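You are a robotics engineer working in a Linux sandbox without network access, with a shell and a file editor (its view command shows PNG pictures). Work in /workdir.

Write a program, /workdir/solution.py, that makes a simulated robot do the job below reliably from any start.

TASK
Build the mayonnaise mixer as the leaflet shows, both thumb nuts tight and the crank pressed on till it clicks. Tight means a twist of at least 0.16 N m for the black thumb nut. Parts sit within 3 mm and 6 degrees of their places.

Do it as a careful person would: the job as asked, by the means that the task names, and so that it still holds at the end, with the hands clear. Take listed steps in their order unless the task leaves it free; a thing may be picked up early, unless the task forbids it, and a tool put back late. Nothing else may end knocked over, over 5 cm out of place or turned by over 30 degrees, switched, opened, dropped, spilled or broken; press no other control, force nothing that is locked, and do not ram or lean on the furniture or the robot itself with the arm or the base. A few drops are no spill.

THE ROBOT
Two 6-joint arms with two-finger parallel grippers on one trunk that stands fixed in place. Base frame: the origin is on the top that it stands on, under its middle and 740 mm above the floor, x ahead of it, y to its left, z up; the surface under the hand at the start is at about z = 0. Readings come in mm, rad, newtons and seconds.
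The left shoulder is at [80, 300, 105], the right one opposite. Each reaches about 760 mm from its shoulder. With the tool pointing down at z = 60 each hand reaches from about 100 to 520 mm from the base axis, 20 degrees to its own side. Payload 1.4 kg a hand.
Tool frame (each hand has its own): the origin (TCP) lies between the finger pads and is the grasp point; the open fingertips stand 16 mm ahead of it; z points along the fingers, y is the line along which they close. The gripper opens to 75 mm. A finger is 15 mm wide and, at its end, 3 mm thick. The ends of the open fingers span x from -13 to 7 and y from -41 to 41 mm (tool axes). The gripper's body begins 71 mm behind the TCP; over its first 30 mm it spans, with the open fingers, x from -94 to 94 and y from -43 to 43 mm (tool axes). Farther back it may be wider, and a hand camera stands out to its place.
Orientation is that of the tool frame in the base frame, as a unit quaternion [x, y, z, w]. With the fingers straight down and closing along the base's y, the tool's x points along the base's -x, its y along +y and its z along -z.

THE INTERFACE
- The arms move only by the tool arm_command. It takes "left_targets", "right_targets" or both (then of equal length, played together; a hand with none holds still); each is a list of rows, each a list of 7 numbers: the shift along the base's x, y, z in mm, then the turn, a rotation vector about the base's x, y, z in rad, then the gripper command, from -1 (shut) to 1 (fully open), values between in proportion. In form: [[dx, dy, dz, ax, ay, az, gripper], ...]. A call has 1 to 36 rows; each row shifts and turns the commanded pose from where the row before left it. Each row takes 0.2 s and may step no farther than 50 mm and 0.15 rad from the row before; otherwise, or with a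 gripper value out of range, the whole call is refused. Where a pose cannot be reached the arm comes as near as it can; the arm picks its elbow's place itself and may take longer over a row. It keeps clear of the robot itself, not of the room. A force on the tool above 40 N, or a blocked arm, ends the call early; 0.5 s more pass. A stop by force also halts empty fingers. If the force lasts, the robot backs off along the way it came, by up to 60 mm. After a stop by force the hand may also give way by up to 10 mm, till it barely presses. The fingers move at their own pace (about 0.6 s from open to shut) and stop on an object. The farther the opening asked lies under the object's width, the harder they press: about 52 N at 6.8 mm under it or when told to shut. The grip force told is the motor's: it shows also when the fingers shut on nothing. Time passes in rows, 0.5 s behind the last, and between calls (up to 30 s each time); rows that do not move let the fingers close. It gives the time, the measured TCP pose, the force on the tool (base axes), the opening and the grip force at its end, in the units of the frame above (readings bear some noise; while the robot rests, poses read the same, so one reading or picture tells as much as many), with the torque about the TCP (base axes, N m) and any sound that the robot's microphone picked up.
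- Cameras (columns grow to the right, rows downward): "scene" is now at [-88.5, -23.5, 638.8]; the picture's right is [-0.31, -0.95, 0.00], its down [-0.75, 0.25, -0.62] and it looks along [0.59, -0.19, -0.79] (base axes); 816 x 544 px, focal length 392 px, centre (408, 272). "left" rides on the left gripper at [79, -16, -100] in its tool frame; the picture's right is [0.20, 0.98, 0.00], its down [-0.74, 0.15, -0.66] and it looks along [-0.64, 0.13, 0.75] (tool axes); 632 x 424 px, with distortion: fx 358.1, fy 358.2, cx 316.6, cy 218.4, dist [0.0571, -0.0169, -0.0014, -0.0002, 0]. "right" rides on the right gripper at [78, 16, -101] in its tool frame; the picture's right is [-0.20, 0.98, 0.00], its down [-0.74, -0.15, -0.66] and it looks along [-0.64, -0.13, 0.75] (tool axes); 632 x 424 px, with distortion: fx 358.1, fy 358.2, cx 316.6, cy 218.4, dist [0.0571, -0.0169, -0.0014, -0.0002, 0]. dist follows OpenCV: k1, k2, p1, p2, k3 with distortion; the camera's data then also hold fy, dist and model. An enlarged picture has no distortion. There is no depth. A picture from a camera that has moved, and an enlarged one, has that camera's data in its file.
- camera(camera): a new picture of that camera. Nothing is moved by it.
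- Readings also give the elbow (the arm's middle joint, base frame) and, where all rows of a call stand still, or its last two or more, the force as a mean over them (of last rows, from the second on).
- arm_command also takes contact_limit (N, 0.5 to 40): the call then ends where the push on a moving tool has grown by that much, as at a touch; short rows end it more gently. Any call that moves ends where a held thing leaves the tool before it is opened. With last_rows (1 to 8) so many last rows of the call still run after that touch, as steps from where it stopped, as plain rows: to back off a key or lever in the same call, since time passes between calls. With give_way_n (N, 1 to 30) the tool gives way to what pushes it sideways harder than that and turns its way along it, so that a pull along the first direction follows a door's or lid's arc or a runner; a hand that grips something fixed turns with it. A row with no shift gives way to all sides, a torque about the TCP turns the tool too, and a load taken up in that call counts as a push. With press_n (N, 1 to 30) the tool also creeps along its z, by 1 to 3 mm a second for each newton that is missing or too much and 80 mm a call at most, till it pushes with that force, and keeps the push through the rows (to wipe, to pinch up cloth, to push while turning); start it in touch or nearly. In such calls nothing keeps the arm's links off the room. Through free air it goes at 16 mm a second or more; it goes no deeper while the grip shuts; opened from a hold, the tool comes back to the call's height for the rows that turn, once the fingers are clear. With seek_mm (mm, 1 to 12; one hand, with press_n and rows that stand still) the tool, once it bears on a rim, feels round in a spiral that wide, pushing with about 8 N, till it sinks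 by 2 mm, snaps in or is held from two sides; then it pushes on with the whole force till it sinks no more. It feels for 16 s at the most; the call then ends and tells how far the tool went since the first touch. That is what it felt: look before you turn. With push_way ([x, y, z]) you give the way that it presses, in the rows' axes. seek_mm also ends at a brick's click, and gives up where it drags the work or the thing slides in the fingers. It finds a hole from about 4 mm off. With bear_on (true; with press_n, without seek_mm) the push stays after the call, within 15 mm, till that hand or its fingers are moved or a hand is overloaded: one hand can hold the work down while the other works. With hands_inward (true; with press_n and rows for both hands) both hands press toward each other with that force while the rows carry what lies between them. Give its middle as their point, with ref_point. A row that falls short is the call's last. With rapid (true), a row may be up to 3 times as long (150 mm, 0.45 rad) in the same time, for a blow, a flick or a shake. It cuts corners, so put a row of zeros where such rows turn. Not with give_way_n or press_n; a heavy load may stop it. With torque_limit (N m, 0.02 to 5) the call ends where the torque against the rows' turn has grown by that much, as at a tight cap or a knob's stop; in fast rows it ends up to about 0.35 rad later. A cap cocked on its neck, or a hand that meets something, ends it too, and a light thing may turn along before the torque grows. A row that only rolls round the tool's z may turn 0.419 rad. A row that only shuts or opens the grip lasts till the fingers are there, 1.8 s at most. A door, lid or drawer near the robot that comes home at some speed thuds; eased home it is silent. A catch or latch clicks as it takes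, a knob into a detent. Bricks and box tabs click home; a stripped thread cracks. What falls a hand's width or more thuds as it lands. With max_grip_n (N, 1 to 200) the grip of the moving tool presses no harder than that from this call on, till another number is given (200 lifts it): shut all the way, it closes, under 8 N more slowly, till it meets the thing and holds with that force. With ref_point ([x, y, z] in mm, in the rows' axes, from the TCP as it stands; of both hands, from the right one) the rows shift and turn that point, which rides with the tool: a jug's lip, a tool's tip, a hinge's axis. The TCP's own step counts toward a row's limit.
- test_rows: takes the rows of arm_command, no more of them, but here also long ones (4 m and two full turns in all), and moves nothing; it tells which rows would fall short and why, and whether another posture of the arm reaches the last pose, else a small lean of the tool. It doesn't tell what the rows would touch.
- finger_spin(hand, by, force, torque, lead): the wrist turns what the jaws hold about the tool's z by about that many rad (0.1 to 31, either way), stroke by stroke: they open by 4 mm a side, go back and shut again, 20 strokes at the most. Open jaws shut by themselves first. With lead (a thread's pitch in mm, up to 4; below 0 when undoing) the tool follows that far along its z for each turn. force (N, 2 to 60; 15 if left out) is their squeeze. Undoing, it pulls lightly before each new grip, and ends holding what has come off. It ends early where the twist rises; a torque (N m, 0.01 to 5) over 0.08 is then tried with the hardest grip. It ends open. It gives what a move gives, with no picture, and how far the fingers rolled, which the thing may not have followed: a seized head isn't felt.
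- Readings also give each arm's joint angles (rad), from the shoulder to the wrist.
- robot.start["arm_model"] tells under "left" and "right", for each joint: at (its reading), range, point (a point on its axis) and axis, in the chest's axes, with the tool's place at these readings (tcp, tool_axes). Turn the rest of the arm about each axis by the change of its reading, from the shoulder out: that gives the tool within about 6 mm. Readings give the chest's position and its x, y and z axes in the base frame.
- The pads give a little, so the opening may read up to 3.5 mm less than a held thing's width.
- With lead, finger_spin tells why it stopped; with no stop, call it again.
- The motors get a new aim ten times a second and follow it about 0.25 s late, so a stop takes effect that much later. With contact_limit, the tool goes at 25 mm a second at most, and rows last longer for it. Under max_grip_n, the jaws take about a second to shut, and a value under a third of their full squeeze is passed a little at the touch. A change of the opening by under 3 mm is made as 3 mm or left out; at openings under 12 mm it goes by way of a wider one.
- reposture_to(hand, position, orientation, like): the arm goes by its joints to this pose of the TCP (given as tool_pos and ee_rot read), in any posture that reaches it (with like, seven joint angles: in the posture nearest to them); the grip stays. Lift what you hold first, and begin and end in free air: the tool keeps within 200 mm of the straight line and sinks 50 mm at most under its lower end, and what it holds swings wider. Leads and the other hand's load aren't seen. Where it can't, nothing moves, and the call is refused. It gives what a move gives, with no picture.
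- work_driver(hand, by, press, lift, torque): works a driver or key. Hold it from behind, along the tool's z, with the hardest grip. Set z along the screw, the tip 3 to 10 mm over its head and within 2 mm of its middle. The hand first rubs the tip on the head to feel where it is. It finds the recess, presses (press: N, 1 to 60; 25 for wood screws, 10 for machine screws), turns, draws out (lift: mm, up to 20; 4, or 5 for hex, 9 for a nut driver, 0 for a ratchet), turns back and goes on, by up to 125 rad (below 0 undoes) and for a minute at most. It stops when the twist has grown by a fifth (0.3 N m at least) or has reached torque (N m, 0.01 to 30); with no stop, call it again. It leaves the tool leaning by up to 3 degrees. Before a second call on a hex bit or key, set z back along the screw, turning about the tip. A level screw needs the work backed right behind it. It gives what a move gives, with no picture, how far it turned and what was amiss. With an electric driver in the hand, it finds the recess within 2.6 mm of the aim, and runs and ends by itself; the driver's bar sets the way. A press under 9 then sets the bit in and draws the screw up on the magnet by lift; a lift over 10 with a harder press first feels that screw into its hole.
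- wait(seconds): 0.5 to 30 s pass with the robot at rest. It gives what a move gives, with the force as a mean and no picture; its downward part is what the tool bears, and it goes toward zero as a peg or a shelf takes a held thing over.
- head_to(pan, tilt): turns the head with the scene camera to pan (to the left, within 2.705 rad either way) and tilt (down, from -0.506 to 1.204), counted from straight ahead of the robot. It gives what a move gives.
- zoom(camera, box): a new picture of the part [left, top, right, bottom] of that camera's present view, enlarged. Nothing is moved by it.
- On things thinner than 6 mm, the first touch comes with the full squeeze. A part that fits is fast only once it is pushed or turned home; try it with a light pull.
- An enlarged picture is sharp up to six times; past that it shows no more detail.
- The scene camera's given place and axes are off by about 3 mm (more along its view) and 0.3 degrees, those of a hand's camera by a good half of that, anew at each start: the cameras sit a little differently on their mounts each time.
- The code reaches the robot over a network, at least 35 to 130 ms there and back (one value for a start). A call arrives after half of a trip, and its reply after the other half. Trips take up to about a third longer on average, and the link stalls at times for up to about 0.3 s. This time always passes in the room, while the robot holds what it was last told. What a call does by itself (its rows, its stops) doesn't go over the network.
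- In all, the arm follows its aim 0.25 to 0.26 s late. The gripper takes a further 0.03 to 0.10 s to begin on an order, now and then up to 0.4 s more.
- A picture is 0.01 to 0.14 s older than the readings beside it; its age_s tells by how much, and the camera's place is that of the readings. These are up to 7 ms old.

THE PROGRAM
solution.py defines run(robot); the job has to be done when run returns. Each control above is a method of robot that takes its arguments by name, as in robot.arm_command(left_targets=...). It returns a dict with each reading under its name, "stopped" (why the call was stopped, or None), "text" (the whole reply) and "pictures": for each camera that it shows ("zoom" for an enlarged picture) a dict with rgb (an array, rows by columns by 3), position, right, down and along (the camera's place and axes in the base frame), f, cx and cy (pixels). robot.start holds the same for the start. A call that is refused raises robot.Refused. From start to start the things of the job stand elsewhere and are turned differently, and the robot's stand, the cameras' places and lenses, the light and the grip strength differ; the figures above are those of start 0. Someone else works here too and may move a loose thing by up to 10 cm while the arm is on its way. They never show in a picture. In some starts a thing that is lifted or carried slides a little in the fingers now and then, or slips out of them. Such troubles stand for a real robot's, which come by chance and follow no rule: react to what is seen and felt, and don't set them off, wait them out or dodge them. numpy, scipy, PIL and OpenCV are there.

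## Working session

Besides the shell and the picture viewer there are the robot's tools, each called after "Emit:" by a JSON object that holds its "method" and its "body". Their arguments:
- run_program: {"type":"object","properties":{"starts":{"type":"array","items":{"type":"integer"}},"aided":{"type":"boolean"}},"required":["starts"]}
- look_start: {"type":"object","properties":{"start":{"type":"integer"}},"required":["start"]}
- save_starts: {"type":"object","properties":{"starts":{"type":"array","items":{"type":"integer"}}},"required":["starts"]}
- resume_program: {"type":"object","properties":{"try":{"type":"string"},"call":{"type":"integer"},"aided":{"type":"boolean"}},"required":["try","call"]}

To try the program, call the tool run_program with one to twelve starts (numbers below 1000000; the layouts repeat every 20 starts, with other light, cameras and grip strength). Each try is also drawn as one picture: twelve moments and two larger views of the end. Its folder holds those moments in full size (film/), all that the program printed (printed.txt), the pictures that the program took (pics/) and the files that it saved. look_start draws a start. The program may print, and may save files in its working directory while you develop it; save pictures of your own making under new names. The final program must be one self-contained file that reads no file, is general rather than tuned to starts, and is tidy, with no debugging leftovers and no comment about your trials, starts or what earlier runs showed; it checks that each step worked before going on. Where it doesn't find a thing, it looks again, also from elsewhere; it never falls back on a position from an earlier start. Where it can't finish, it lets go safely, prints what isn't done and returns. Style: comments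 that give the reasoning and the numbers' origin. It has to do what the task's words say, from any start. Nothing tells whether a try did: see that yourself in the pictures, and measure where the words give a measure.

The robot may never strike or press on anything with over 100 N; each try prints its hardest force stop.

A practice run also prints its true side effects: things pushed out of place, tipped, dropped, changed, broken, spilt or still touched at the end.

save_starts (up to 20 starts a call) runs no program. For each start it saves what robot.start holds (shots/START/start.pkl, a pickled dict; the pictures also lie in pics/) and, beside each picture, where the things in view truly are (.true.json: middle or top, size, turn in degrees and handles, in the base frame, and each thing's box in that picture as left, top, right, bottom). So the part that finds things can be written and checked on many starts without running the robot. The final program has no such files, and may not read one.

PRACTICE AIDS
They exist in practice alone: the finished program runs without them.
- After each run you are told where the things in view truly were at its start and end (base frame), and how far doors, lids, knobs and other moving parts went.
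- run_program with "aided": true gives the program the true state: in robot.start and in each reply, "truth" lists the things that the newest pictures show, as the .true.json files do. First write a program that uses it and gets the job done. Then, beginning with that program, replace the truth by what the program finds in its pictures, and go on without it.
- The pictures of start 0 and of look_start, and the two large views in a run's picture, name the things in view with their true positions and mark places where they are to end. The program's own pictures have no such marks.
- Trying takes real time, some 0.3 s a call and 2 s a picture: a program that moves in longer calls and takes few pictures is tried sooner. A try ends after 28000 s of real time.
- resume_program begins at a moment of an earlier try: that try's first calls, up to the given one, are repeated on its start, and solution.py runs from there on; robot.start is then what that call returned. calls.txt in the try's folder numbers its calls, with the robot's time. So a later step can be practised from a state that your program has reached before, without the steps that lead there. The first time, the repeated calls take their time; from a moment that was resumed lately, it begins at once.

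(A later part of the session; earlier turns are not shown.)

```bash
cd /workdir; sed -n 860,1330p /tmp/sol_built.py
```

```text
FRICTION = np.array([0.007, 0.020, 0.019, 0.022, 0.017, 0.013])
# The shoulder rubs the more the more it bears: its lag grows by this much of the upper arm's lean.
LOADED = np.array([0, 0.015, 0, 0, 0, 0])
MOST_LAG = 0.07                                 # more than this isn't friction or sag, but something in the way
# N mm for each rad that a joint is held off its aim.
STIFFNESS = np.array([80, 80, 80, 10, 10, 10]) * 1000.0
FINEST = 0.002                                  # rad; a joint can't be set more finely
FULL_OPENING = 75.0
PLAY = loose(1.5, 0.5)                          # what the gears' play and the links' bending leave unsure


class Upset(Exception):
    """A step didn't go as planned; the message says how."""


class Arm:
    """One arm. Postures are those that it truly has: the readings plus an offset, which its
    camera measures whenever it sees known things."""

    def __init__(self, robot, side):
        self.robot, self.side, self.base = robot, side, SHOULDERS[side]
        self.offset = np.zeros(6)
        self.lags = np.array([-FRICTION, FRICTION])     # aim less reading, going down and going up
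        # The lasting part of the readings' error, as six joint offsets and a shift of the base; how unsure it is.
        self.error, self.unsure = np.zeros(9), np.diag(np.r_[deg([1, 1, 1, 4, 4, 4]), 20, 20, 20] ** 2)
        self.tool = Body(side + " hand")
        self.bulk = Body(side + " arm", parent=self.tool, grow=1.0)
        self.held, self.grip, self.asked, self.clicked = None, 0, FULL_OPENING, False
        read = pose(robot.start[side + "_tool_pos"], Rotation.from_quat(robot.start[side + "_ee_rot"]).as_matrix())
        self.camera = Body(side + " camera", T=inv(read) @ camera_pose(robot.start["pictures"][side]), parent=self.tool)
        self.take(robot.start)
        self.aim = self.read.copy()
        self.weigh_in(self.tool.T, loose(6, 90))        # the fingertips are some millimetres off, their axes far more

    def forward(self, q):
        return links(q, self.base)[3]

    def inverse(self, T):
        return inverse(T, self.base)

    @property
    def q(self):
        return self.read + self.offset

    def room(self, q):
        return room_in_joints(q - self.offset)

    def posture(self, T):
        """The posture for that tool pose. Where a joint would be at its end, the TCP still gets
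        there, and the hand is turned by up to 7 degrees instead."""
        q = self.inverse(T)
        low, high = LOWEST + 0.03 + self.offset, HIGHEST - 0.03 + self.offset
        stuck, weights = np.zeros(6, bool), np.array([1, 1, 1, 10, 10, 10])
        for _ in range(4):
            stuck |= (q < low) | (q > high)
            if stuck.any() and np.isfinite(q).all():
                q = q.clip(low, high)
                q[~stuck] += np.linalg.lstsq(weights[:, None] * jacobian(q)[:, ~stuck], weights * step_to(self.forward(q), T), rcond=None)[0]
        if not np.isfinite(q).all() or norm(step_to(self.forward(q), T) * weights) > 1.3:
            raise Upset(f"the {self.side} arm can't get there")
        return q

    def take(self, reply):
        self.reply = reply
        self.read = np.delete(reply[self.side + "_joint angles"], 2)    # the third of the seven isn't a joint
        if self.side == "left":                 # it is the right arm's mirror image
            self.read = self.read * [-1, 1, 1, 1, -1, -1] + [0, 0, 0, 0, np.pi, 0]
        self.opening, self.twist = reply[self.side + "_opening"], reply[self.side + "_torque"][2]
        self.clicked |= bool(re.search("heard.*(snap|click)", reply["text"]))
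        self.place_tool()

    def place_tool(self):
        self.tool.T = self.forward(self.q)
        balls = self.balls(self.q[None], self.opening)
        self.bulk.shape = Shape().beads(np.c_[apply(inv(self.tool.T), balls[0][0]), balls[1]])

    def balls(self, qs, opening):
        """The centres of the arm's balls for each posture, and their radii; the hand's come first."""
        frames = links(qs, self.base)
        sets = [(frames[3], hand_balls(opening, self.camera.local)), *zip(frames, BALLS_ON_LINKS[:3])]
        return (np.concatenate([b[:, :3] @ T[:, :3, :3].swapaxes(1, 2) + T[:, None, :3, 3] for T, b in sets], 1),
                np.concatenate([b[:, 3] for _, b in sets]))

    def slopes(self):
        return np.c_[jacobian(self.q), np.eye(6, 3)]

    def expected(self):
        """Where the tool is by the readings and their lasting error."""
        return self.forward(self.read + self.error[:6])

    def doubt(self):
        """How unsure that is."""
        return self.slopes() @ self.unsure @ self.slopes().T + PLAY

    def weigh_in(self, T, doubt):
        """A Kalman filter's step: the tool was seen at T."""
        H = self.slopes()
        gain = self.unsure @ H.T @ np.linalg.inv(H @ self.unsure @ H.T + doubt)
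        self.error = self.error + gain @ step_to(self.expected(), T)
        self.unsure = self.unsure - gain @ H @ self.unsure
        self.base = SHOULDERS[self.side] + self.error[6:]

    def learn_offset(self):
        """Take the tool's pose, as a picture has just shown it, for true."""
        self.weigh_in(self.tool.T, PLAY)
        self.offset = self.inverse(self.tool.T) - self.read
        self.place_tool()

    def send(self, aims, opening=None, **options):
        """Aim the joints at these angles, one set a row."""
        self.asked = self.asked if opening is None else min(opening, FULL_OPENING)
        # Rows that ask for more than a joint has would shift the robot's count of its aim.
        aims = [self.aim, *np.clip(aims, LOWEST + 0.01, HIGHEST - 0.01)]
        rows = []
        for a, b in zip(aims, aims[1:]):
            for n in itertools.count(1):
                poses = self.forward(np.linspace(a, b, n + 1))
                steps = np.array([step_to(A, B) for A, B in zip(poses, poses[1:])])
                if (norm(steps.reshape(-1, 2, 3), axis=2) < [49, 0.148]).all():     # a row may be 50 mm and 0.15 rad
                    break
            rows += [[*step, 2 * self.asked / FULL_OPENING - 1] for step in steps]
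        for i in range(0, len(rows), 36):
            self.take(self.robot.arm_command(**{self.side + "_targets": np.array(rows[i:i + 36]).tolist()}, **options))
            if self.reply["stopped"]:
                self.aim = self.read.copy()
                if "torque_limit" in options:   # such a stop is asked for
                    return
                raise Upset(f"the {self.side} arm was stopped: {self.reply['stopped']}")
            if "out of reach" in self.reply["text"]:
                self.aim_here()
                raise Upset(f"the {self.side} arm fell short")
        self.aim = aims[-1]

    def aim_here(self):
        """Rows are steps from the robot's own aim. Where that has strayed from ours, the one order
        that names a pose outright brings the two together again."""
        here, reply = self.read, self.reply
        self.take(self.robot.reposture_to(hand=self.side, position=reply[self.side + "_tool_pos"],
                                          orientation=reply[self.side + "_ee_rot"], like=reply[self.side + "_joint angles"]))
        self.aim = self.read.copy() if self.reply["stopped"] else here

    def open_to(self, opening, **options):
        self.send([self.aim], opening, **options)

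    def follow(self, path, learn=0.5, force=None, rest=2, **options):
        """Go through these postures, one a row, pushing with force (N) if given, and rest for some rows.
        Friction and sag change with posture and load, so the share learn of each joint's miss at the
        end is allowed for from now on; it has to be naught when the hand touches anything."""
        at, aim, aims, way = self.read, self.aim, [], np.zeros(6)
        push = 0 if force is None else jacobian(self.q)[:3].T @ force / STIFFNESS
        for want in np.asarray(path) - self.offset:
            moves = abs(want - at) > FINEST     # else the joint keeps its aim
            way = np.where(moves, np.sign(want - at), way)
            lag = np.where(way > 0, self.lags[1], self.lags[0]) + way * LOADED * want[1]
            aim = np.where(moves, want + lag, aim)
            at = np.where(moves, want, at)
            aims.append(aim + push)
        self.send(aims + aims[-1:] * rest, **options)
        way[self.aim != aims[-1]] = 0           # a joint at its end tells nothing
        self.lags += learn * np.array([way < 0, way > 0]) * (at - self.read).clip(-0.03, 0.03)
        self.lags = self.lags.clip(-MOST_LAG, MOST_LAG)

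    def line(self, goal, pace=6.0):
        """The postures on the straight way to that tool pose, pace mm (or 0.6 times as many degrees) apart."""
        step = step_to(self.tool.T, goal)
        n = int(max(norm(step[:3]), 100 * norm(step[3:])) / pace) + 1
        return [self.posture(moved(self.tool.T, step * (i + 1) / n)) for i in range(n)]

    def lift(self, height):
        """Raise the hand straight up. A new load makes it sag, so it is aimed higher by what is missing."""
        goal = aim = up(height) @ self.tool.T
        for _ in range(3):
            self.follow(self.line(aim, 4), learn=0)
            missing = goal[2, 3] - self.tool.T[2, 3]
            if missing < 2.5:
                return
            aim = up(min(missing, 12)) @ aim
        if missing > 6:
            self.relax()
            raise Upset("what the hand holds doesn't come free")

    def relax(self, **options):
        """Aim where the arm is, so that it no longer pushes on anything."""
        self.send([self.read + self.lags.mean(0)], **options)

    def push(self, force):
        """Bear down with that force (N). Each joint is aimed past its place by just what it has to bear,
        so that the hand doesn't tilt, as it would if only its aim were lowered."""
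        aim = self.read + self.lags.mean(0) - force * jacobian(self.q)[2] / STIFFNESS
        self.send([*np.linspace(self.aim, aim, 5)[1:], aim, aim])

    def seek(self):
        """Feel round for the hole under the load, and sink into it. It ends aiming where it is."""
        still = [0, 0, 0, 0, 0, 0, 2 * self.asked / FULL_OPENING - 1]
        self.take(self.robot.arm_command(**{self.side + "_targets": [still] * 2}, press_n=8, seek_mm=4, push_way=[0, 0, -1]))
        self.aim_here()

    def wrist_step(self, point, shift, yaw=None):
        """The turn of the wrist's joints that shifts this point sideways and, if asked, turns it about
        the upright. They have far less stick-slip than the three big joints."""
        J = jacobian(self.q)[:, 3:]
        moves = J[:3] + np.cross(J[3:].T, point - self.tool.T[:3, 3]).T
        A = np.r_[moves[:2], [J[5] * (0 if yaw is None else 100)], 15 * np.eye(3)]
        return np.r_[0, 0, 0, np.linalg.lstsq(A, np.r_[shift[:2], 100 * (yaw or 0), 0, 0, 0], rcond=None)[0]]


# ------------------------------------------------------------------ finding things in a picture

# Each colour against the board's grey, on the log scale: brightness, red less green, green less blue.
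TINTS = {"green": (-0.07, -0.28, 0.18), "brass": (-0.33, 0.26, 0.72), "red": (-0.2, 0.9, 0.03),
         "black": (-0.6, 0.03, -0.03), "cream": (0.35, 0.08, 0.07), "steel": (0.5, 0.05, -0.01)}
SURE = 0.68         # a thing is there if it shows this much of what it should; clutter gives up to 0.6


def likeness(colours, grey, tint):
    """How well (0..1) these colours go with the tint; strong colours may stray farther."""
    r, g, b = np.moveaxis(colours - grey, -1, 0)
    light, warm, yellow = TINTS[tint]
    spread = 0.06 + 0.3 * np.hypot(warm, yellow)
    return np.exp(-0.5 * (((r + g + b) / 3 - light) ** 2 / 0.3 ** 2
                          + ((r - g - warm) ** 2 + (g - b - yellow) ** 2) / spread ** 2))


def paste(tiles):
    """One picture of the enlarged parts of one view."""
    centres = np.array([(tile["cx"], tile["cy"]) for tile in tiles])
    centre = centres.max(0)
    size = np.ceil(centre - centres.min(0)).astype(int) + tiles[0]["rgb"].shape[1::-1]
    rgb = np.zeros((size[1], size[0], 3), np.uint8)
    for tile, shift in zip(tiles, centre - centres):
        cv2.warpAffine(tile["rgb"], np.c_[np.eye(2), shift], tuple(size), rgb, cv2.INTER_LINEAR, cv2.BORDER_TRANSPARENT)
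    return dict(tiles[0], rgb=rgb, cx=centre[0], cy=centre[1])


def middle_of(body):
    return apply(body.T, body.shape.middle)


def lowest(shape, T):
    return apply(T, shape.skin)[:, 2].min()


def resting(shape, R, middle, level):
    """The pose with these axes whose middle is over that point and whose lowest point is at that level."""
    T = pose(np.r_[middle[:2], 0] - R @ shape.middle, R)
    return pose(Z * (level - lowest(shape, T))) @ T


class Search:
    """Looks for things in one picture, leaving out the edges of those that are known already."""

    def __init__(self, picture, known, centre, grey=None):
        self.picture, self.known, self.grey = picture, list(known), grey
        self.eye, self.pixel = picture.camera.T[:3, 3], max(picture.pixel(centre), 0.1)
        self.unexplained = np.ones(picture.size[::-1], np.uint8)
        self.cache = {}
        for body in known:
            self.explain(body)

    def explain(self, body):
        if body not in self.known:
            self.known.append(body)
        edges = visible_edges(body, self.picture, self.known, 1)
        for u, v in self.picture.project(apply(body.T, edges[:, :3])):
            cv2.circle(self.unexplained, (int(u), int(v)), 3, 0, -1)
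        self.cache = {key: maps for key, maps in self.cache.items() if key[1]}

    def maps(self, shrink, tint=None):
        if (shrink, tint) not in self.cache:
            edges = self.picture.edge_maps(shrink)
            small = [cv2.resize(image, edges.shape[:0:-1], interpolation=cv2.INTER_AREA)
                     for image in (self.picture.log, self.unexplained.astype(np.float32))]
            self.cache[shrink, tint] = likeness(small[0], self.grey, tint)[None] if tint else edges * small[1]
        return self.cache[shrink, tint]

    def coloured(self, point, reach, tint):
        """Is there any of that colour within reach (mm) of the point?"""
        u, v = self.picture.project(point) / 4
        r = reach / self.picture.pixel(point) / 4
        window = self.maps(4, tint)[0, max(int(v - r), 0):max(int(v + r), 0), max(int(u - r), 0):max(int(u + r), 0)]
        return (window > 0.5).sum() > 8

    def shifted(self, shape, T, reach, grain, tint=None):
        """The best place for the shape within reach (mm) of T, at the same height, and its score.
        grain is about the size (mm) of the smallest detail that counts."""
        picture, probe = self.picture, Body("", shape, T)
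        middle = middle_of(probe)
        shrink = int(np.clip(round(grain / self.pixel), 1, 12))
        edges = visible_edges(probe, picture, [], 2.5 * shrink, -np.inf)
        if len(edges) < 12:
            return -1, T
        points, steps = apply(T, edges[:, :3]), int(reach / picture.pixel(middle) / shrink) + 1
        score = slide(self.maps(shrink), (picture.project(points) + 0.5) / shrink - 0.5,
                      way_of(picture.normals(points, edges[:, 3:] @ T[:3, :3].T)), steps)
        if tint:
            uv = (picture.project(apply(T, tint[1])) + 0.5) / shrink - 0.5
            score *= 0.3 + 0.7 * slide(self.maps(shrink, tint[0]), uv, np.zeros(len(uv), int), steps)
        v, u = np.unravel_index(score.argmax(), score.shape)
        ray = picture.ray(picture.project(middle) + shrink * (np.array([u, v]) - steps))
        return score[v, u], pose(self.eye + ray * (middle[2] - self.eye[2]) / ray[2] - middle) @ T

    def support(self, body):
        """The share of the body's edges that are in the picture and belong to nothing else. It is taken
        in the direction where it is worst, as one long line would match half of any thin thing."""
        match = Match(body, self.picture, self.known, 3)
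        if len(match.edges) < 12:
            return 0
        fresh = self.picture.sample(self.unexplained, match.uv) > 0
        normals, sure = match.normals[fresh], match.misses(0.8)[2][fresh]
        share = eigvalsh((normals.T * sure) @ normals, normals.T @ normals + 2 * np.eye(2))[0]
        in_view = fresh.sum() / len(visible_edges(body, self.picture, [], border=-np.inf))
        tint = body.kind.tint
        colour = 1 if not tint else likeness(self.picture.sample(
            self.picture.log, self.picture.project(apply(body.T, tint[1]))), self.grey, tint[0]).mean()
        return share / body.kind.plain * min(1, 2 * in_view) * min(1, 0.5 + colour)


def rests(kind, tilts):
    """The axes with which a part of that kind can lie at these tilts."""
    return [rot(Z * yaw) @ rot(X * deg(tilt)) for tilt in tilts
            for yaw in (kind.yaws if tilt % 180 == 0 or len(kind.yaws) > 3 else np.arange(48) * np.pi / 24)]


def line_up_teeth(part, pictures, blockers):
    """Turn a gear about its axis to where its teeth lie best on those in the pictures."""
    if part.kind.teeth:
        start, tried = part.local, []
        for yaw in np.arange(-3, 3) * np.pi / 3 / part.kind.teeth:
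            part.local = start @ turn(Z * yaw)
            matches = [Match(part, picture, blockers, 3) for picture in pictures]
            tried.append((sum(m.misses(0.8)[2].sum() for m in matches if len(m.edges)), -abs(yaw), yaw))
        part.local = start @ turn(Z * max(tried)[2])


def doubt_at_rest(part):
    """How unsure the pose of a loose part is: one that stands has no choice of height and tilt."""
    if abs(part.T[2, 2]) > 0.995:
        return loose(3, 0.7, z=0.4, yaw=4)
    return loose(3, 6 if part.kind.leans else 3, z=1, yaw=5)


def overlap(a, b):
    """How deep (mm) two bodies reach into each other."""
    return max(-one.shape.distance(apply(inv(one.T) @ other.T, other.shape.skin)).min() for one, other in ((a, b), (b, a)))


# ------------------------------------------------------------------ what is known of the work place

FLAT = loose(8, 0.01, z=0.01, yaw=3)            # for a thing that lies flat, and may have slid


def plainness(body):
    return body.kind.plain if isinstance(body, Part) else PLAIN


def share(views):
    """How much these views show of what they should; a few points alone count for little."""
    return sum(sure for _, sure, _ in views) / (sum(due for _, _, due in views) + 3)


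class Bench:
    """The things on the table, the arms and the cameras, each where it was last seen to be."""

    def __init__(self, robot):
        self.robot = robot
        self.arm, self.watcher = Arm(robot, "right"), Arm(robot, "left")
        self.head = Body("scene camera", T=camera_pose(robot.start["pictures"]["scene"]))
        self.board = Body("board", Shape(4, 0.3).slab(*BOARD_HALF, BOARD_TOP, 5))
        self.rack, self.rests, self.room = (Body(name, shape, parent=self.board) for name, shape in (
            ("rack", rack_shape()), ("strap's rests", rests_shape()), ("room", room_shape())))
        self.leaflet = Body("leaflet", leaflet_shape())
        self.stand = Body("stand", stand_shape())
        self.foot = Body("stand's foot", Shape(2, 0.4).slab(120, 62, FOOT_TOP, 2), parent=self.stand)
        self.parts = parts_in_order(self.stand)
        self.fixtures = []
        self.cameras = {"scene": self.head, "right": self.arm.camera, "left": self.watcher.camera}
        self.lenses = {name: (data["f"], np.array([data["cx"], data["cy"]]), np.array(data["rgb"].shape[1::-1]))
                       for name, data in robot.start["pictures"].items()}

    def things(self):
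        return self.fixtures + [part for part in self.parts if part.known]

    def blockers(self):
        return self.things() + [self.arm.bulk, self.watcher.bulk]

    def over_board(self, points, border=0):
        return (abs(apply(inv(self.board.T), points)[..., :2]) < BOARD_HALF - border).all(-1)

    def picture(self, name):
        return Picture(self.robot.camera(camera=name)["pictures"][name], self.cameras[name])

    def enlarged(self, name, points, pixel):
        """One picture of all that lies between these points, with pixels of about that size (mm)."""
        f, centre, size = self.lenses[name]
        seen = apply(inv(self.cameras[name].T), points)
        uv = (centre + f * seen[:, :2] / np.maximum(seen[:, 2:], 50)).clip(0, size)
        tile = size / np.clip(np.median(seen[:, 2]) / f / pixel, 1.01, 6)
        middle, half = (uv.max(0) + uv.min(0)) / 2, ((uv.max(0) - uv.min(0) - tile) / 2).clip(0)
        columns, rows = (np.linspace(m - h, m + h, int(np.ceil(2 * h / (t - 3))) + 1).clip(t / 2, s - t / 2)
                         for m, h, t, s in zip(middle, half, tile, size))
        tiles = [self.robot.zoom(camera=name, box=np.r_[at - tile / 2, at + tile / 2].tolist())["pictures"]["zoom"]
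                 for at in np.array(list(itertools.product(columns, rows)))]
        return Picture(paste(tiles), self.cameras[name])

    def fit_best(self, pictures, bodies, judged, free, tries):
        """Fit in each of the ways given, as (reach, {frame: pose to begin from}), till the judged
        bodies show as plainly as they should. Keeps the best fit and returns how plain they are in it."""
        before = {frame: frame.local for frame in free}
        results = [(0, before, {})]
        for reach, starts in tries:
            for frame in free:
                frame.local = before[frame]
            for frame, T in starts.items():
                frame.T = T
            found = fit(pictures, bodies, free, self.blockers(), reach, before)
            views = [(body, sure.sum(), plainness(body) * len(sure)) for body in bodies for sure in found[body]]
            score = share([view for view in views if view[0] in judged])
            results.append((score, {frame: frame.local for frame in free},
                            {body: share([view for view in views if view[0] is body])
                             for body in bodies if sum(map(len, found[body])) > 25}))
            # Where one of several cameras disagrees, the fit is off along the others' line of sight.
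            if score > 0.85 and (len(pictures) == 1 or all(sure > 0.6 * due - 5 for body, sure, due in views if body in judged)):
                break
        score, poses, self.seen = max(results, key=lambda result: result[0])
        for frame in free:
            frame.local = poses[frame]
        return score

    def in_view(self, picture):
        return [body for body in self.things() if len(body.shape.edges(1e3 * X))
                and picture.shows(middle_of(body), -body.shape.radius / max(picture.pixel(middle_of(body)), 0.05))]

    def place_camera(self, arm, picture, subjects=()):
        """Find from its camera's picture where the hand truly is. Returns how sure that is.
        Subjects are no firm landmarks. What the picture can't tell is taken from the readings' lasting
        error and not from the last picture, so that no mistake is handed on and piles up."""
        bodies = [body for body in self.in_view(picture) if body is not arm.held]
        if not bodies:
            return 0
        last, doubt = arm.tool.T, arm.doubt()
        arm.tool.T = arm.expected()
        free = {arm.tool: doubt, **{body: subjects[body] for body in subjects if body in bodies}}

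        def tries():
            yield 10, {arm.tool: last}
            yield from ((10, {arm.tool: T}) for T in aim_camera(picture, arm.tool, bodies, self.blockers(), doubt + loose(3, 0.7)))

        return self.fit_best([picture], bodies, bodies, free, tries())

    def look(self, subjects=(), point=None, guess=None):
        """Measure where the hand is, and the subjects: a dict of bodies and how far each may be off.
        With a point, the two far cameras look there as well. They stand at right angles, so that
        each sees the way that the other can't. guess: where else the subjects may well be.
        Leaves in self.seen how plainly each body showed."""
        arm, pictures = self.arm, [self.picture("right")]
        free = {arm.tool: loose(1.5, 0.4), self.stand: loose(0.3, 0.02, z=0.02, yaw=0.1)}
        if point is not None:
            self.watcher.take(arm.reply)        # soft joints creep at rest, by some degrees in ten minutes
            pictures += [self.enlarged(name, point[None], 0.3) for name in ("scene", "left")]
            free.update({self.head: loose(0.2, 0.02), self.watcher.tool: loose(0.5, 0.08)})
        laid = {body: body.local for body in subjects}
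        sure = self.place_camera(arm, pictures[0], subjects)
        for body in laid if sure < 0.5 else ():
            body.local = laid[body]
        bodies = list(dict.fromkeys(body for picture in pictures for body in self.in_view(picture)))
        free.update({body: loose(0.5, 0.2, z=0.1, yaw=1) for body in bodies if body in self.parts and body.parent is None})
        free.update(subjects)
        # A fit can lock on the wrong tooth or rim, so one that is poor is begun anew from other likely poses.
        rng = np.random.default_rng(0)
        others = [(14, {body: moved(body.T, rng.multivariate_normal(np.zeros(6), free[body])) for body in subjects})
                  for _ in range(8 if subjects else 0)]
```

```bash
cd /workdir; sed -n 1330,1770p /tmp/sol_built.py
```

```text
                  for _ in range(8 if subjects else 0)]
        tries = [(6, {}), *[(8, guess)] * bool(guess), (14, {}), (30, {}), *others]
        self.fit_best(pictures, bodies, list(subjects) or bodies, free, tries)
        if point is not None and self.seen.get(self.stand, 1) < 0.7:        # it may have been nudged
            built = [body for body in bodies if body.rides_on(self.stand)]
            self.fit_best(pictures, bodies, built, {**free, self.stand: FLAT, arm.tool: loose(5, 1)}, [(14, {}), (30, {})])
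        if point is not None:
            self.watcher.learn_offset()
        if sure > 0.5:
            arm.learn_offset()
        else:
            arm.place_tool()

    def grey(self, picture):
        """The board's colour in this picture, by which the light's cast is told."""
        points = apply(self.board.T, [(x, y, BOARD_TOP) for x in range(-150, 151, 10) for y in range(-330, 331, 10)])
        points = points[picture.shows(points)]
        points = points[~hidden(points, picture.camera.T[:3, 3], self.blockers())]
        return np.median(picture.sample(picture.log, picture.project(points)) if len(points) else picture.log[::9, ::9].reshape(-1, 3), 0)

    def lay(self, part, eye):
        """Slide a loose part along its line of sight till it rests on what is under it."""
        leaning = part.kind.leans and 0.3 < abs(part.T[2, 2]) < 0.97
        for bearer, level in ((self.foot, BOARD_TOP + FOOT_TOP), (self.rests, REST_TOP), (self.board, BOARD_TOP), (None, 0)):
            ray = middle_of(part) - eye
            part.T = pose(ray * (level - lowest(part.shape, part.T)) / ray[2]) @ part.T
            # Only a long part reaches from one rest to the other; the others bear what has its middle on them.
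            if bearer is self.rests:
                borne = part.shape.radius > 70 and overlap(Body("", part.shape, pose(-2 * Z) @ part.T), bearer) > 1
            else:
                borne = bearer and bearer.shape.distance(apply(inv(bearer.T), [[*middle_of(part)[:2], level - 5]]))[0] < 0
            if borne and not leaning:
                break

    def find_stand(self, search):
        both = stand_shape().slab(120, 62, FOOT_TOP, 2)
        found = [search.shifted(both, pose((x, y, BOARD_TOP), rot(Z * yaw)), 70, 3.5)
                 for x in (220, 340, 460) for y in (-430, -310, -190, -70) for yaw in deg(np.arange(-120, -59, 4))]
        return max(found, key=lambda item: item[0])[1]

    def find_fixtures(self, picture):
        """Find the stand, and from it the board under it and the leaflet behind it."""
        search = Search(picture, [self.arm.bulk], np.array([350, -250, 0]))
        self.stand.T = self.find_stand(search)
        fit([picture], [self.stand, self.foot], {self.stand: FLAT}, [self.stand, self.foot], 24)
        # The board's middle lies some 80 mm behind the stand, and the leaflet leans back at its far edge.
        for body, start in ((self.board, pose((0, 80, -BOARD_TOP), rot(Z * np.pi / 2))),
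                            (self.leaflet, pose((0, 257, 4 - BOARD_TOP), rot(Z * np.pi / 2) @ rot(Y * 0.509)))):
            found = [search.shifted(body.shape, self.stand.T @ pose((dx, dy, 0)) @ moved(start, np.r_[0, 0, 0, Z * yaw]), 25, 2.5)
                     for dx in (-80, -40, 0, 40, 80) for dy in (-40, 0, 40) for yaw in deg(np.arange(-6, 6.1, 1.5))]
            body.T = max(found, key=lambda item: item[0])[1]
            fit([picture], [body], {body: FLAT}, [self.stand, self.foot, self.arm.bulk], 24)
        bodies = [self.stand, self.foot, self.board, self.rack, self.leaflet]
        # The table is level and the sizes are known, which tells the camera's height and tilt.
        for reach in (32, 10):
            found = fit([picture], bodies, {self.stand: FLAT, self.board: FLAT, self.leaflet: loose(5, 1.5),
                                            self.head: loose(0.01, 0.3, z=6, yaw=0.01)}, bodies + [self.arm.bulk], reach)
        if any(sure.mean() > SURE * PLAIN for sure in found[self.stand]):
            self.fixtures = bodies + [self.rests, self.room]

    def check_fixtures(self, picture):
        """The board and the stand are loose, too."""
        self.fit_best([picture], [self.board, self.rack], [self.board, self.rack], {self.board: FLAT}, [(6, {}), (24, {})])

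        def tries():
            yield from ((6, {}), (24, {}))
            yield 24, {self.stand: self.find_stand(Search(picture, [self.arm.bulk], self.stand.T[:3, 3]))}

        bodies = [body for body in self.things() if body.rides_on(self.stand)]
        if self.fit_best([picture], bodies, bodies, {self.stand: 100 * FLAT}, tries()) < 0.6:
            raise Upset("the stand isn't to be seen")

    def check_parts(self, picture):
        """Forget the places of the loose parts that this picture would show there, but doesn't."""
        for part in self.parts:
            if part.known and not part.done and len(visible_edges(part, picture, self.blockers())) \
                    > 0.6 * len(visible_edges(part, picture, [], border=-np.inf)):
                part.known = self.fit_best([picture], [part], [part], {part: doubt_at_rest(part)}, [(6, {}), (16, {})]) > 0.6

    def find_parts(self, picture, border):
        """Look for the parts that are missing, on the board and within border (mm) of it."""
        search = Search(picture, self.blockers(), self.stand.T[:3, 3], self.grey(picture))
        # Large and plain things first: what they explain can't be mistaken for something else.
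        for fallen, kind in itertools.product((0, 1), sorted(KINDS.values(), key=lambda kind: -kind.shape.radius)):
            missing = [part for part in self.parts if part.kind is kind and not part.known]
            if not missing:
                continue
            cell = 110 if kind.shape.radius > 100 else 70
            xs, ys = (np.linspace(cell / 2 - half, half - cell / 2, int(2 * half / cell) + 1) for half in BOARD_HALF + border)
            cells = [c for c in apply(self.board.T, list(itertools.product(xs, ys, [BOARD_TOP])))
                     if picture.shows(c, -60) and (not kind.tint or search.coloured(c, cell, kind.tint[0]))]
            starts = [resting(kind.shape, R, c, BOARD_TOP) for c in cells for R in rests(kind, kind.tilts[fallen])]
            found = self.likely(search, missing[0], starts, cell)
            if kind.leans and not fallen:
                found += self.likely(search, missing[0], self.leaning(kind), cell)
            for _, T in sorted(found, key=lambda item: -item[0]):
                if missing:
                    part = missing[0]
                    part.T = T
                    # It is judged anew, as its twin may have taken those edges meanwhile.
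                    score = search.support(part)
                    # What shows in full is there, even if it has come to lie on or against something else.
                    if score > (SURE if self.has_room(part, 3) else 0.95):
                        part.known = True
                        search.explain(missing.pop(0))

    def has_room(self, part, tolerance):
        return all(overlap(part, other) < tolerance for other in self.things() if other not in (part, self.board))

    def leaning(self, kind):
        """Poses in which a flat part leans on the board's edges, with its low side on the table."""
        starts = []
        for axis, side in itertools.product((0, 1), (-1, 1)):
            out, along = side * self.board.T[:3, axis], self.board.T[:3, 1 - axis]
            for s, tilt in itertools.product(np.arange(35 - BOARD_HALF[1 - axis], BOARD_HALF[1 - axis], 70), (22, 35, 47, 59)):
                middle = self.board.T[:3, 3] + out * (BOARD_HALF[axis] + 8) + along * s
                starts += [resting(kind.shape, rot(np.cross(Z, out) * deg(tilt)) @ rot(Z * yaw), middle, 0) for yaw in kind.yaws]
        return starts

    def likely(self, search, part, starts, cell):
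        """The few best poses for the part near those starts, each fitted and scored."""
        kind, picture = part.kind, search.picture
        grain = np.clip(kind.shape.radius / 38, 1, 3)
        found = sorted((search.shifted(kind.shape, T, 0.62 * cell, grain, kind.tint) for T in starts), key=lambda item: -item[0])
        tried, scored = [], []
        for rough, T in found[:300]:
            part.T = T
            if len(scored) == 10 or any(norm(step_to(T, other) * [1, 1, 1, 30, 30, 30]) < 12 for other in tried):
                continue
            tried.append(T)
            if not self.has_room(part, 6) or hidden(apply(T, kind.shape.skin), search.eye, search.known).mean() > 0.8:
                continue
            for reach in (8 * grain, 6, 4):
                self.lay(part, search.eye)
                fit([picture], [part], {part: doubt_at_rest(part)}, search.known, reach)
                line_up_teeth(part, [picture], search.known)
            score = search.support(part)
            scored.append((score, part.T))
        return scored


# ------------------------------------------------------------------ keeping clear

DOWN = np.diag([-1.0, 1.0, -1.0])               # tool axes with the fingers down, closing along y
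JOINT_ROOM = 0.05                               # rad kept to a joint's end, for its friction and sag
BACK = 45.0                                     # the hand comes in along its fingers from this far (mm)
AWAY = 28.0                                     # and leaves as far, which takes the fingertips off any part
LIFT = 18.0                                     # a part is lifted this far before it is carried off
HOVER = 3.0                                     # mm over a hole or pin at which it is lined up
ABOVE = 2 * HOVER
FINGERS = 2 * len(FINGER_BALLS)
HEAD_COLUMN = Body("head's column", Shape().turned([(55, 0), (55, 700)]))
# test_rows shows the robot keeping its hand 60 mm from its arm's base axis; 10 more are for the readings' error.
ARM_BASE = Shape().turned([(70, -SHOULDERS["right"][2]), (70, 15)])


def gaps(bench, arm, qs, opening, skip=()):
    """For each posture, how far the fingers, the rest of the arm and what it holds are from all else."""
    centres, radii = arm.balls(qs, opening)
    first_held = len(radii)
    other = bench.watcher if arm is bench.arm else bench.arm
    if arm.held:
        skin, tools = apply(arm.held.local, arm.held.shape.skin), arm.forward(qs)
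        centres = np.concatenate([centres, skin @ tools[:, :3, :3].swapaxes(1, 2) + tools[:, None, :3, 3]], 1)
        radii = np.r_[radii, np.zeros(len(skin))]
    least = np.full(centres.shape[:2], 100.0)
    for body in bench.things() + [other.bulk, HEAD_COLUMN]:
        if body is not arm.held and body not in skip:
            local = apply(inv(body.T), centres)
            low, high = body.shape.skin.min(0), body.shape.skin.max(0)
            near = ((local > low - 30 - radii[:, None]) & (local < high + 30 + radii[:, None])).all(-1)
            least[near] = np.minimum(least[near], body.shape.distance(local[near]))
    hand = np.r_[:first_held - sum(map(len, BALLS_ON_LINKS[:3])), first_held:len(radii)]
    upper = first_held - sum(map(len, BALLS_ON_LINKS[:3])) + np.arange(len(BALLS_ON_LINKS[0]))
    least[:, hand] = np.min([least[:, hand], ARM_BASE.distance(centres[:, hand].reshape(-1, 3) - arm.base).reshape(len(qs), -1),
                             *(norm(centres[:, hand] - centres[:, k, None], axis=2) - radii[k] for k in upper)], 0)
    least -= radii
    return least[:, :FINGERS].min(1), least[:, FINGERS:first_held].min(1), least[:, first_held:].min(1, initial=100)


def between(a, b, step):
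    return np.linspace(a, b, int(abs(b - a).max() / step) + 2)


def raised(arm, q, height):
    """A posture like q with the hand higher; it leans forward where the wrist can't keep it upright."""
    T = up(height) @ arm.forward(q)
    across = rot(Z * q[0]) @ Y
    qs = arm.inverse(np.array([moved(T, np.r_[0, 0, 0, -lean * across]) for lean in np.arange(12) * 0.1]))
    return qs[np.argmax(arm.room(qs) > 0.03)]


def route(bench, arm, goal):
    """A way to that posture that keeps 20 mm from everything, or as much as its ends allow."""
    start, opening, rng = arm.q, arm.opening, np.random.default_rng(0)
    ends = np.array([start, goal])
    places, room = arm.forward(ends)[:, :3, 3], np.min(gaps(bench, arm, ends, opening), 0)

    def blocked(a, b):
        qs = between(a, b, 0.025)
        needed = (np.minimum(0.7 * room, room - 1) + 0.2 * cdist(arm.forward(qs)[:, :3, 3], places)).min(1)
        return (np.min(gaps(bench, arm, qs, opening), 0) < needed.clip(None, 20)).any()

    nodes = [start, goal] + [raised(arm, start + (goal - start) * share, height)
                             for share in (0, 0.5, 1) for height in (40, 90, 150, 220)]
    verdicts = {}
    for _ in range(5):
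        nodes = [q for i, q in enumerate(nodes) if i < 2 or arm.room(q) > 0]
        # A joint's turn costs by how far it swings the hand; each corner costs a little, too.
        lengths = cdist(*[np.array(nodes) * [3, 3, 3, 1.5, 1.5, 1]] * 2) + 0.1
        while True:
            for (i, j), bad in verdicts.items():
                if bad:
                    lengths[i, j] = lengths[j, i] = 0
            before, way = dijkstra(lengths, indices=1, return_predecessors=True)[1], [0]
            while way[-1] != 1 and way[-1] >= 0:
                way.append(before[way[-1]])
            if way[-1] < 0:
                break
            for leg in zip(way, way[1:]):
                if leg not in verdicts:
                    verdicts[leg] = blocked(nodes[leg[0]], nodes[leg[1]])
                if verdicts[leg]:
                    break
            else:
                return [nodes[i] for i in way]
        more = np.array([raised(arm, start + (goal - start) * rng.integers(3) / 2 + rng.normal(0, 0.25, 6), rng.uniform(0, 200))
                         for _ in range(30)])
        more = more[arm.room(more) > 0]
        nodes += list(more[np.min(gaps(bench, arm, more, opening), 0) > 20][:12])
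    raise Upset(f"there is no free way for the {arm.side} arm")


def eased(way, step=0.09):
    """Rows along a route that start and end each leg gently, so that nothing swings out of the fingers."""
    rows = []
    for a, b in zip(way, way[1:]):
        n = int(1.5 * (abs(b - a) * [1, 1, 1, 0.7, 0.7, 0.7]).max() / step) + 2
        rows += [a + (b - a) * (1 - np.cos(np.pi * (i + 1) / n)) / 2 for i in range(n)]
    return np.array(rows)


# ------------------------------------------------------------------ choosing a grasp

SIDE_GAP = 5.0                                  # mm between each open finger and the part
TIP_GAP = 1.5                                   # mm between the fingertips and what is under them


@functools.cache
def grasps(kind, spares=False):
    """Poses of the tool in the part's frame, the width held in each, and what speaks against it."""
    found = []
    for x, y, floor, width, headings, cost in (*kind.holds, *kind.spares * spares):
        for heading, lean, side in itertools.product(headings, deg(np.arange(-135, 136, 7.5)), deg(kind.sides)):
            if floor + TIP_GAP + width * abs(side) > kind.shape.skin[:, 2].max() - 3:
                continue                        # the higher finger would miss it
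            R = rot(Z * heading) @ rot(X * side) @ rot(-Y * lean) @ DOWN
            corners = np.array(list(itertools.product((FINGER[0, 1], FINGER_EDGE), (-width / 2, width / 2), [TIP])))
            place = np.array([x, y, 0]) - R @ [0, 0, TIP - 5]
            place[2] = floor + TIP_GAP - (corners @ R[2]).min()
            # The more upright the fingers, the more of their pads is on the part.
            found.append((pose(place, R), width, cost + 1.5 * abs(lean - 0.1) + 3 * abs(side)))
    for height, heading, side in itertools.product(kind.pinches, ROUND, (-1, 1)):
        R = rot(Z * heading) @ rot(X * side * np.pi / 2) @ DOWN
        found.append((pose(Z * height / 2, R) @ up(5 - TIP), height, 2.5))
    return tuple(map(np.array, zip(*found)))


def joint_room(care):
    """Without any care a joint may be right at its end, as the hand then leans a little instead."""
    return np.interp(care, (0, 1), (-0.01, JOINT_ROOM))


def strain(bench, ways, openings, skip=(), care=1.0):
    """The cost of each way of the tool (ways by steps by pose): nearness to things and to the joints'
    ends. It is infinite where the hand can't go. With care (0..1) it keeps some room in hand, which may
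    be used up once the part is held, as it never sits in the fingers quite as planned."""
    arm = bench.arm
    qs = arm.inverse(ways)
    room = arm.room(qs).min(1)
    cost = np.where(room > joint_room(care), 4 * (0.18 - room).clip(0) + 0.15 * abs(qs[:, 0, 4:] - [np.pi / 2, 0]).sum(1), np.inf)
    for opening in np.unique(openings):
        chosen = np.isfinite(cost) & (openings == opening)
        if chosen.any():
            fingers, rest, _ = (gap.reshape(chosen.sum(), -1).min(1)
                                for gap in gaps(bench, arm, qs[chosen].reshape(-1, 6), opening, skip))
            # The balls are fuller than the hand, so a little overlap is no touch yet.
            cost[chosen] += np.where((fingers > 1.1 * care - 0.5) & (rest > 3 * care - 2),
                                     0.06 * (12 - rest).clip(0) + 0.15 * (3 - fingers).clip(0), np.inf)
    return cost


def way_in(tools, height, back=BACK):
    """The poses that a hand goes through at a place: in and out along its fingers, and straight up."""
    return np.stack([tools, *(tools @ up(-share * back) for share in (0.3, 0.6, 1)),
                     up(height / 2) @ tools, up(height) @ tools], 1)


def place_costs(bench, part, goals, grasp, width, height, care):
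    """The cost of bringing the part to each of the goals in that grasp."""
    held, bench.arm.held = bench.arm.held, None
    costs = strain(bench, way_in(goals @ grasp, height, AWAY), np.full(len(goals), width + 7), [part], care)
    bench.arm.held = held
    return costs


def lift_for(bench, part):
    """How far the part has to rise to be free: off its pin, out of its cup, or just off what it lies on."""
    if isinstance(part, Part) and part.threaded:
        return part.kind.guides[0] + ABOVE - part.height
    return 50 if overlap(part, bench.rack) > -6 else LIFT


def choose_grasp(bench, part, care, goals, after, height, spares):
    """The best grasp that takes the part from where it is to one of the goals, coming from that
    height above it; after is what each goal costs later on. Gives (cost, grasp, width, goal) or None."""
    poses, widths, costs = grasps(part.kind, spares)
    arm = bench.arm
    picks = way_in(part.T @ poses, lift_for(bench, part))
    # Cheap tests first: the hand has to come from above, and the joints have to reach.
    chosen = np.flatnonzero(picks[:, 0, 2, 2] < -0.3)
    chosen = chosen[arm.room(arm.inverse(picks[chosen])).min(1) > joint_room(care)]
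    ends = goals @ poses[chosen, None]
    chosen = chosen[(arm.room(arm.inverse(np.stack([ends, up(height) @ ends]))).min(0) > joint_room(care)).any(1)]
    if not len(chosen):
        return None
    costs = costs[chosen] + strain(bench, picks[chosen, :4], widths[chosen] + 2 * SIDE_GAP, care=care)
    for tool in part.failed:
        costs += 0.7 * (norm(rotvec(picks[chosen, 0, :3, :3] @ tool[:3, :3].T), axis=1) < 0.4)
    best = np.inf, None, None, None
    for cost, i in sorted(zip(costs, chosen)):
        if cost + np.min(after) >= best[0] - 0.15:
            break
        cost += strain(bench, picks[i, None, [0, 4, 5]].swapaxes(0, 1), widths[i, None], [part], care)[0]
        if np.isfinite(cost):
            total = cost + after + place_costs(bench, part, goals, poses[i], widths[i], height, care)
            best = min(best, (total.min(), poses[i], widths[i], goals[total.argmin()]), key=lambda plan: plan[0])
    return best if np.isfinite(best[0]) else None


def free_spots(bench, part):
    """Places on the board with room for the part and the hand round it, the best first."""
    spots = apply(bench.board.T, [(x, y, BOARD_TOP + 5) for x in range(-160, 161, 20) for y in range(-340, 341, 20)])
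    spots = spots[bench.over_board(spots, part.shape.radius + 10)]
    others = [body for body in bench.things() if body not in (part, bench.board, bench.room)]
    room = np.min([body.shape.distance(apply(inv(body.T), spots + Z * z)) - z / 2 for body in others for z in (0, 40, 80)], 0)
    room -= part.shape.radius
    # The wrist has the most freedom some 370 mm from the shoulder.
    merit = room.clip(None, 60) - 0.2 * abs(norm((spots - bench.arm.base)[:, :2], axis=1) - 370)
    best = []
    for i in np.argsort(-merit):
        if room[i] > 5 and all(norm(spots[i] - other) > 90 for other in best):
            best.append(spots[i])
    return best[:3]


def place_aside(bench, part):
    """Where to put down a part that can't be built in as it is held: back where it lay, or else on a
    free spot, just as it hangs. If it has slid in the fingers, it may have to drop the last bit.
    Gives None if there is no such place."""
    back = [part.came_from @ turn(Z * yaw) for yaw in (ROUND if part.kind.spins else [0])]
    others = [resting(part.shape, rot(Z * yaw) @ part.T[:3, :3], spot, BOARD_TOP) for spot in free_spots(bench, part) for yaw in ROUND]
    for drop, stops in itertools.product((0, 3, 7), filter(None, (back, others))):
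        stops = up(drop) @ np.array(stops)
        height = lift_for(bench, Body("", part.shape, stops[0]))
        costs = place_costs(bench, part, stops, inv(part.local), bench.arm.grip, height, care=0)
        if np.isfinite(costs.min()):
            return stops[costs.argmin()]


def settled(part, T):
    """How a part that is let go in that pose comes to rest. If it leans only a little, it tips back onto
    its underside; the crank, which is the one to be stood up so, would topple at about 34 degrees."""
    back = swing(T[:3, 2], Z)
    if norm(back) > deg(18):
        return T
    return resting(part.shape, rot(back) @ T[:3, :3], apply(T, part.shape.middle), lowest(part.shape, T))


def plan_move(bench, part, care):
    """The next move of the part: (grasp, width, stop). Where no grasp serves both for taking it and
    for building it in, it is first put down at a stop on the board, turned another way; else stop is None.
    Gives None if there is no such move."""
    start, last = part.T, (*part.goals(), part.kind.guides[0] + ABOVE, False)
    plan = choose_grasp(bench, part, care, *last)
    if plan:
        return *plan[1:3], None
    for spot in free_spots(bench, part):
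        stops = np.array([resting(part.shape, rot(Z * yaw) @ rot(X * deg(tilt)), spot, BOARD_TOP)
                          for tilt in part.kind.down for yaw in ROUND[::2]])
        costs, then = np.full(len(stops), np.inf), last
        for _ in range(2):
            for i in np.flatnonzero(np.isinf(costs)):
                part.T = settled(part, stops[i])
                costs[i] = (choose_grasp(bench, part, care, *then) or [np.inf])[0]
            part.T = start
            then = stops[np.isfinite(costs)], costs[np.isfinite(costs)], LIFT, True
            if not len(then[0]):
                break
            plan = choose_grasp(bench, part, care, *then)
            if plan:
                return plan[1:]


STROKE_STEP = deg(7.5)


def longest_stroke(bench, nut):
    """The tool's poses, with the nut right down, through the longest clockwise turn that the arm can
    make; and at which of them it comes and goes. The wrist can't keep the hand upright up there,
    so the hand leans, and circles about the rod."""
    poses, widths, costs = grasps(nut.kind)
    turns = np.array([nut.place @ turn(Z * yaw) for yaw in deg(270) - STROKE_STEP * np.arange(49)])
    opening, best = np.full(len(turns), widths[0] + 2 * SIDE_GAP), (3, None, None)
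    for grasp, cost in zip(poses[12:25], costs[12:25]):         # those of one heading that lean by up to 45 degrees
        tools = turns @ grasp
        high = up(max(nut.height, 0)) @ tools
        free = np.isfinite(strain(bench, np.stack([tools, high], 1), opening, [nut]))
        doors = strain(bench, np.stack([high, high @ up(-AWAY)], 1), opening, [nut])
        for first, last in np.flatnonzero(np.diff(np.r_[0, free, 0])).reshape(-1, 2):
            if np.isfinite(doors[first:last].min()) and last - first - 4 * cost > best[0]:
                best = last - first - 4 * cost, tools[first:last], doors[first:last].argmin()
    if best[1] is None:
        raise Upset(f"there is no room to turn the {nut.name}")
    return best[1:]


def view_of(bench, spot):
    """A posture in which the hand's camera looks down on that spot, past the fingers; or None."""
    arm = bench.arm
    eye, ray = arm.camera.local[:3, 3], arm.camera.local[:3, :3] @ unit(np.array([0, -0.15, 1]))
    axes = [rot(Z * heading) @ rot(Y * lean) @ DOWN for heading in ROUND for lean in (0, 0.25, 0.5, 0.75)]
    tools = np.array([pose(spot - R @ (eye + distance * ray), R) for R in axes for distance in (280, 350)])
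    qs = arm.inverse(tools)
    tools, qs = (array[arm.room(qs) > 2 * JOINT_ROOM] for array in (tools, qs))
    patch = spot + ring_of(50, 5)
    views = [(hidden(patch, apply(T, eye), bench.things()).mean() + T[2, :3] @ ray, i) for i, T in enumerate(tools)]
    for _, i in sorted(views):
        if np.min(gaps(bench, arm, qs[i, None], FULL_OPENING)) > 25:
            return qs[i]
```

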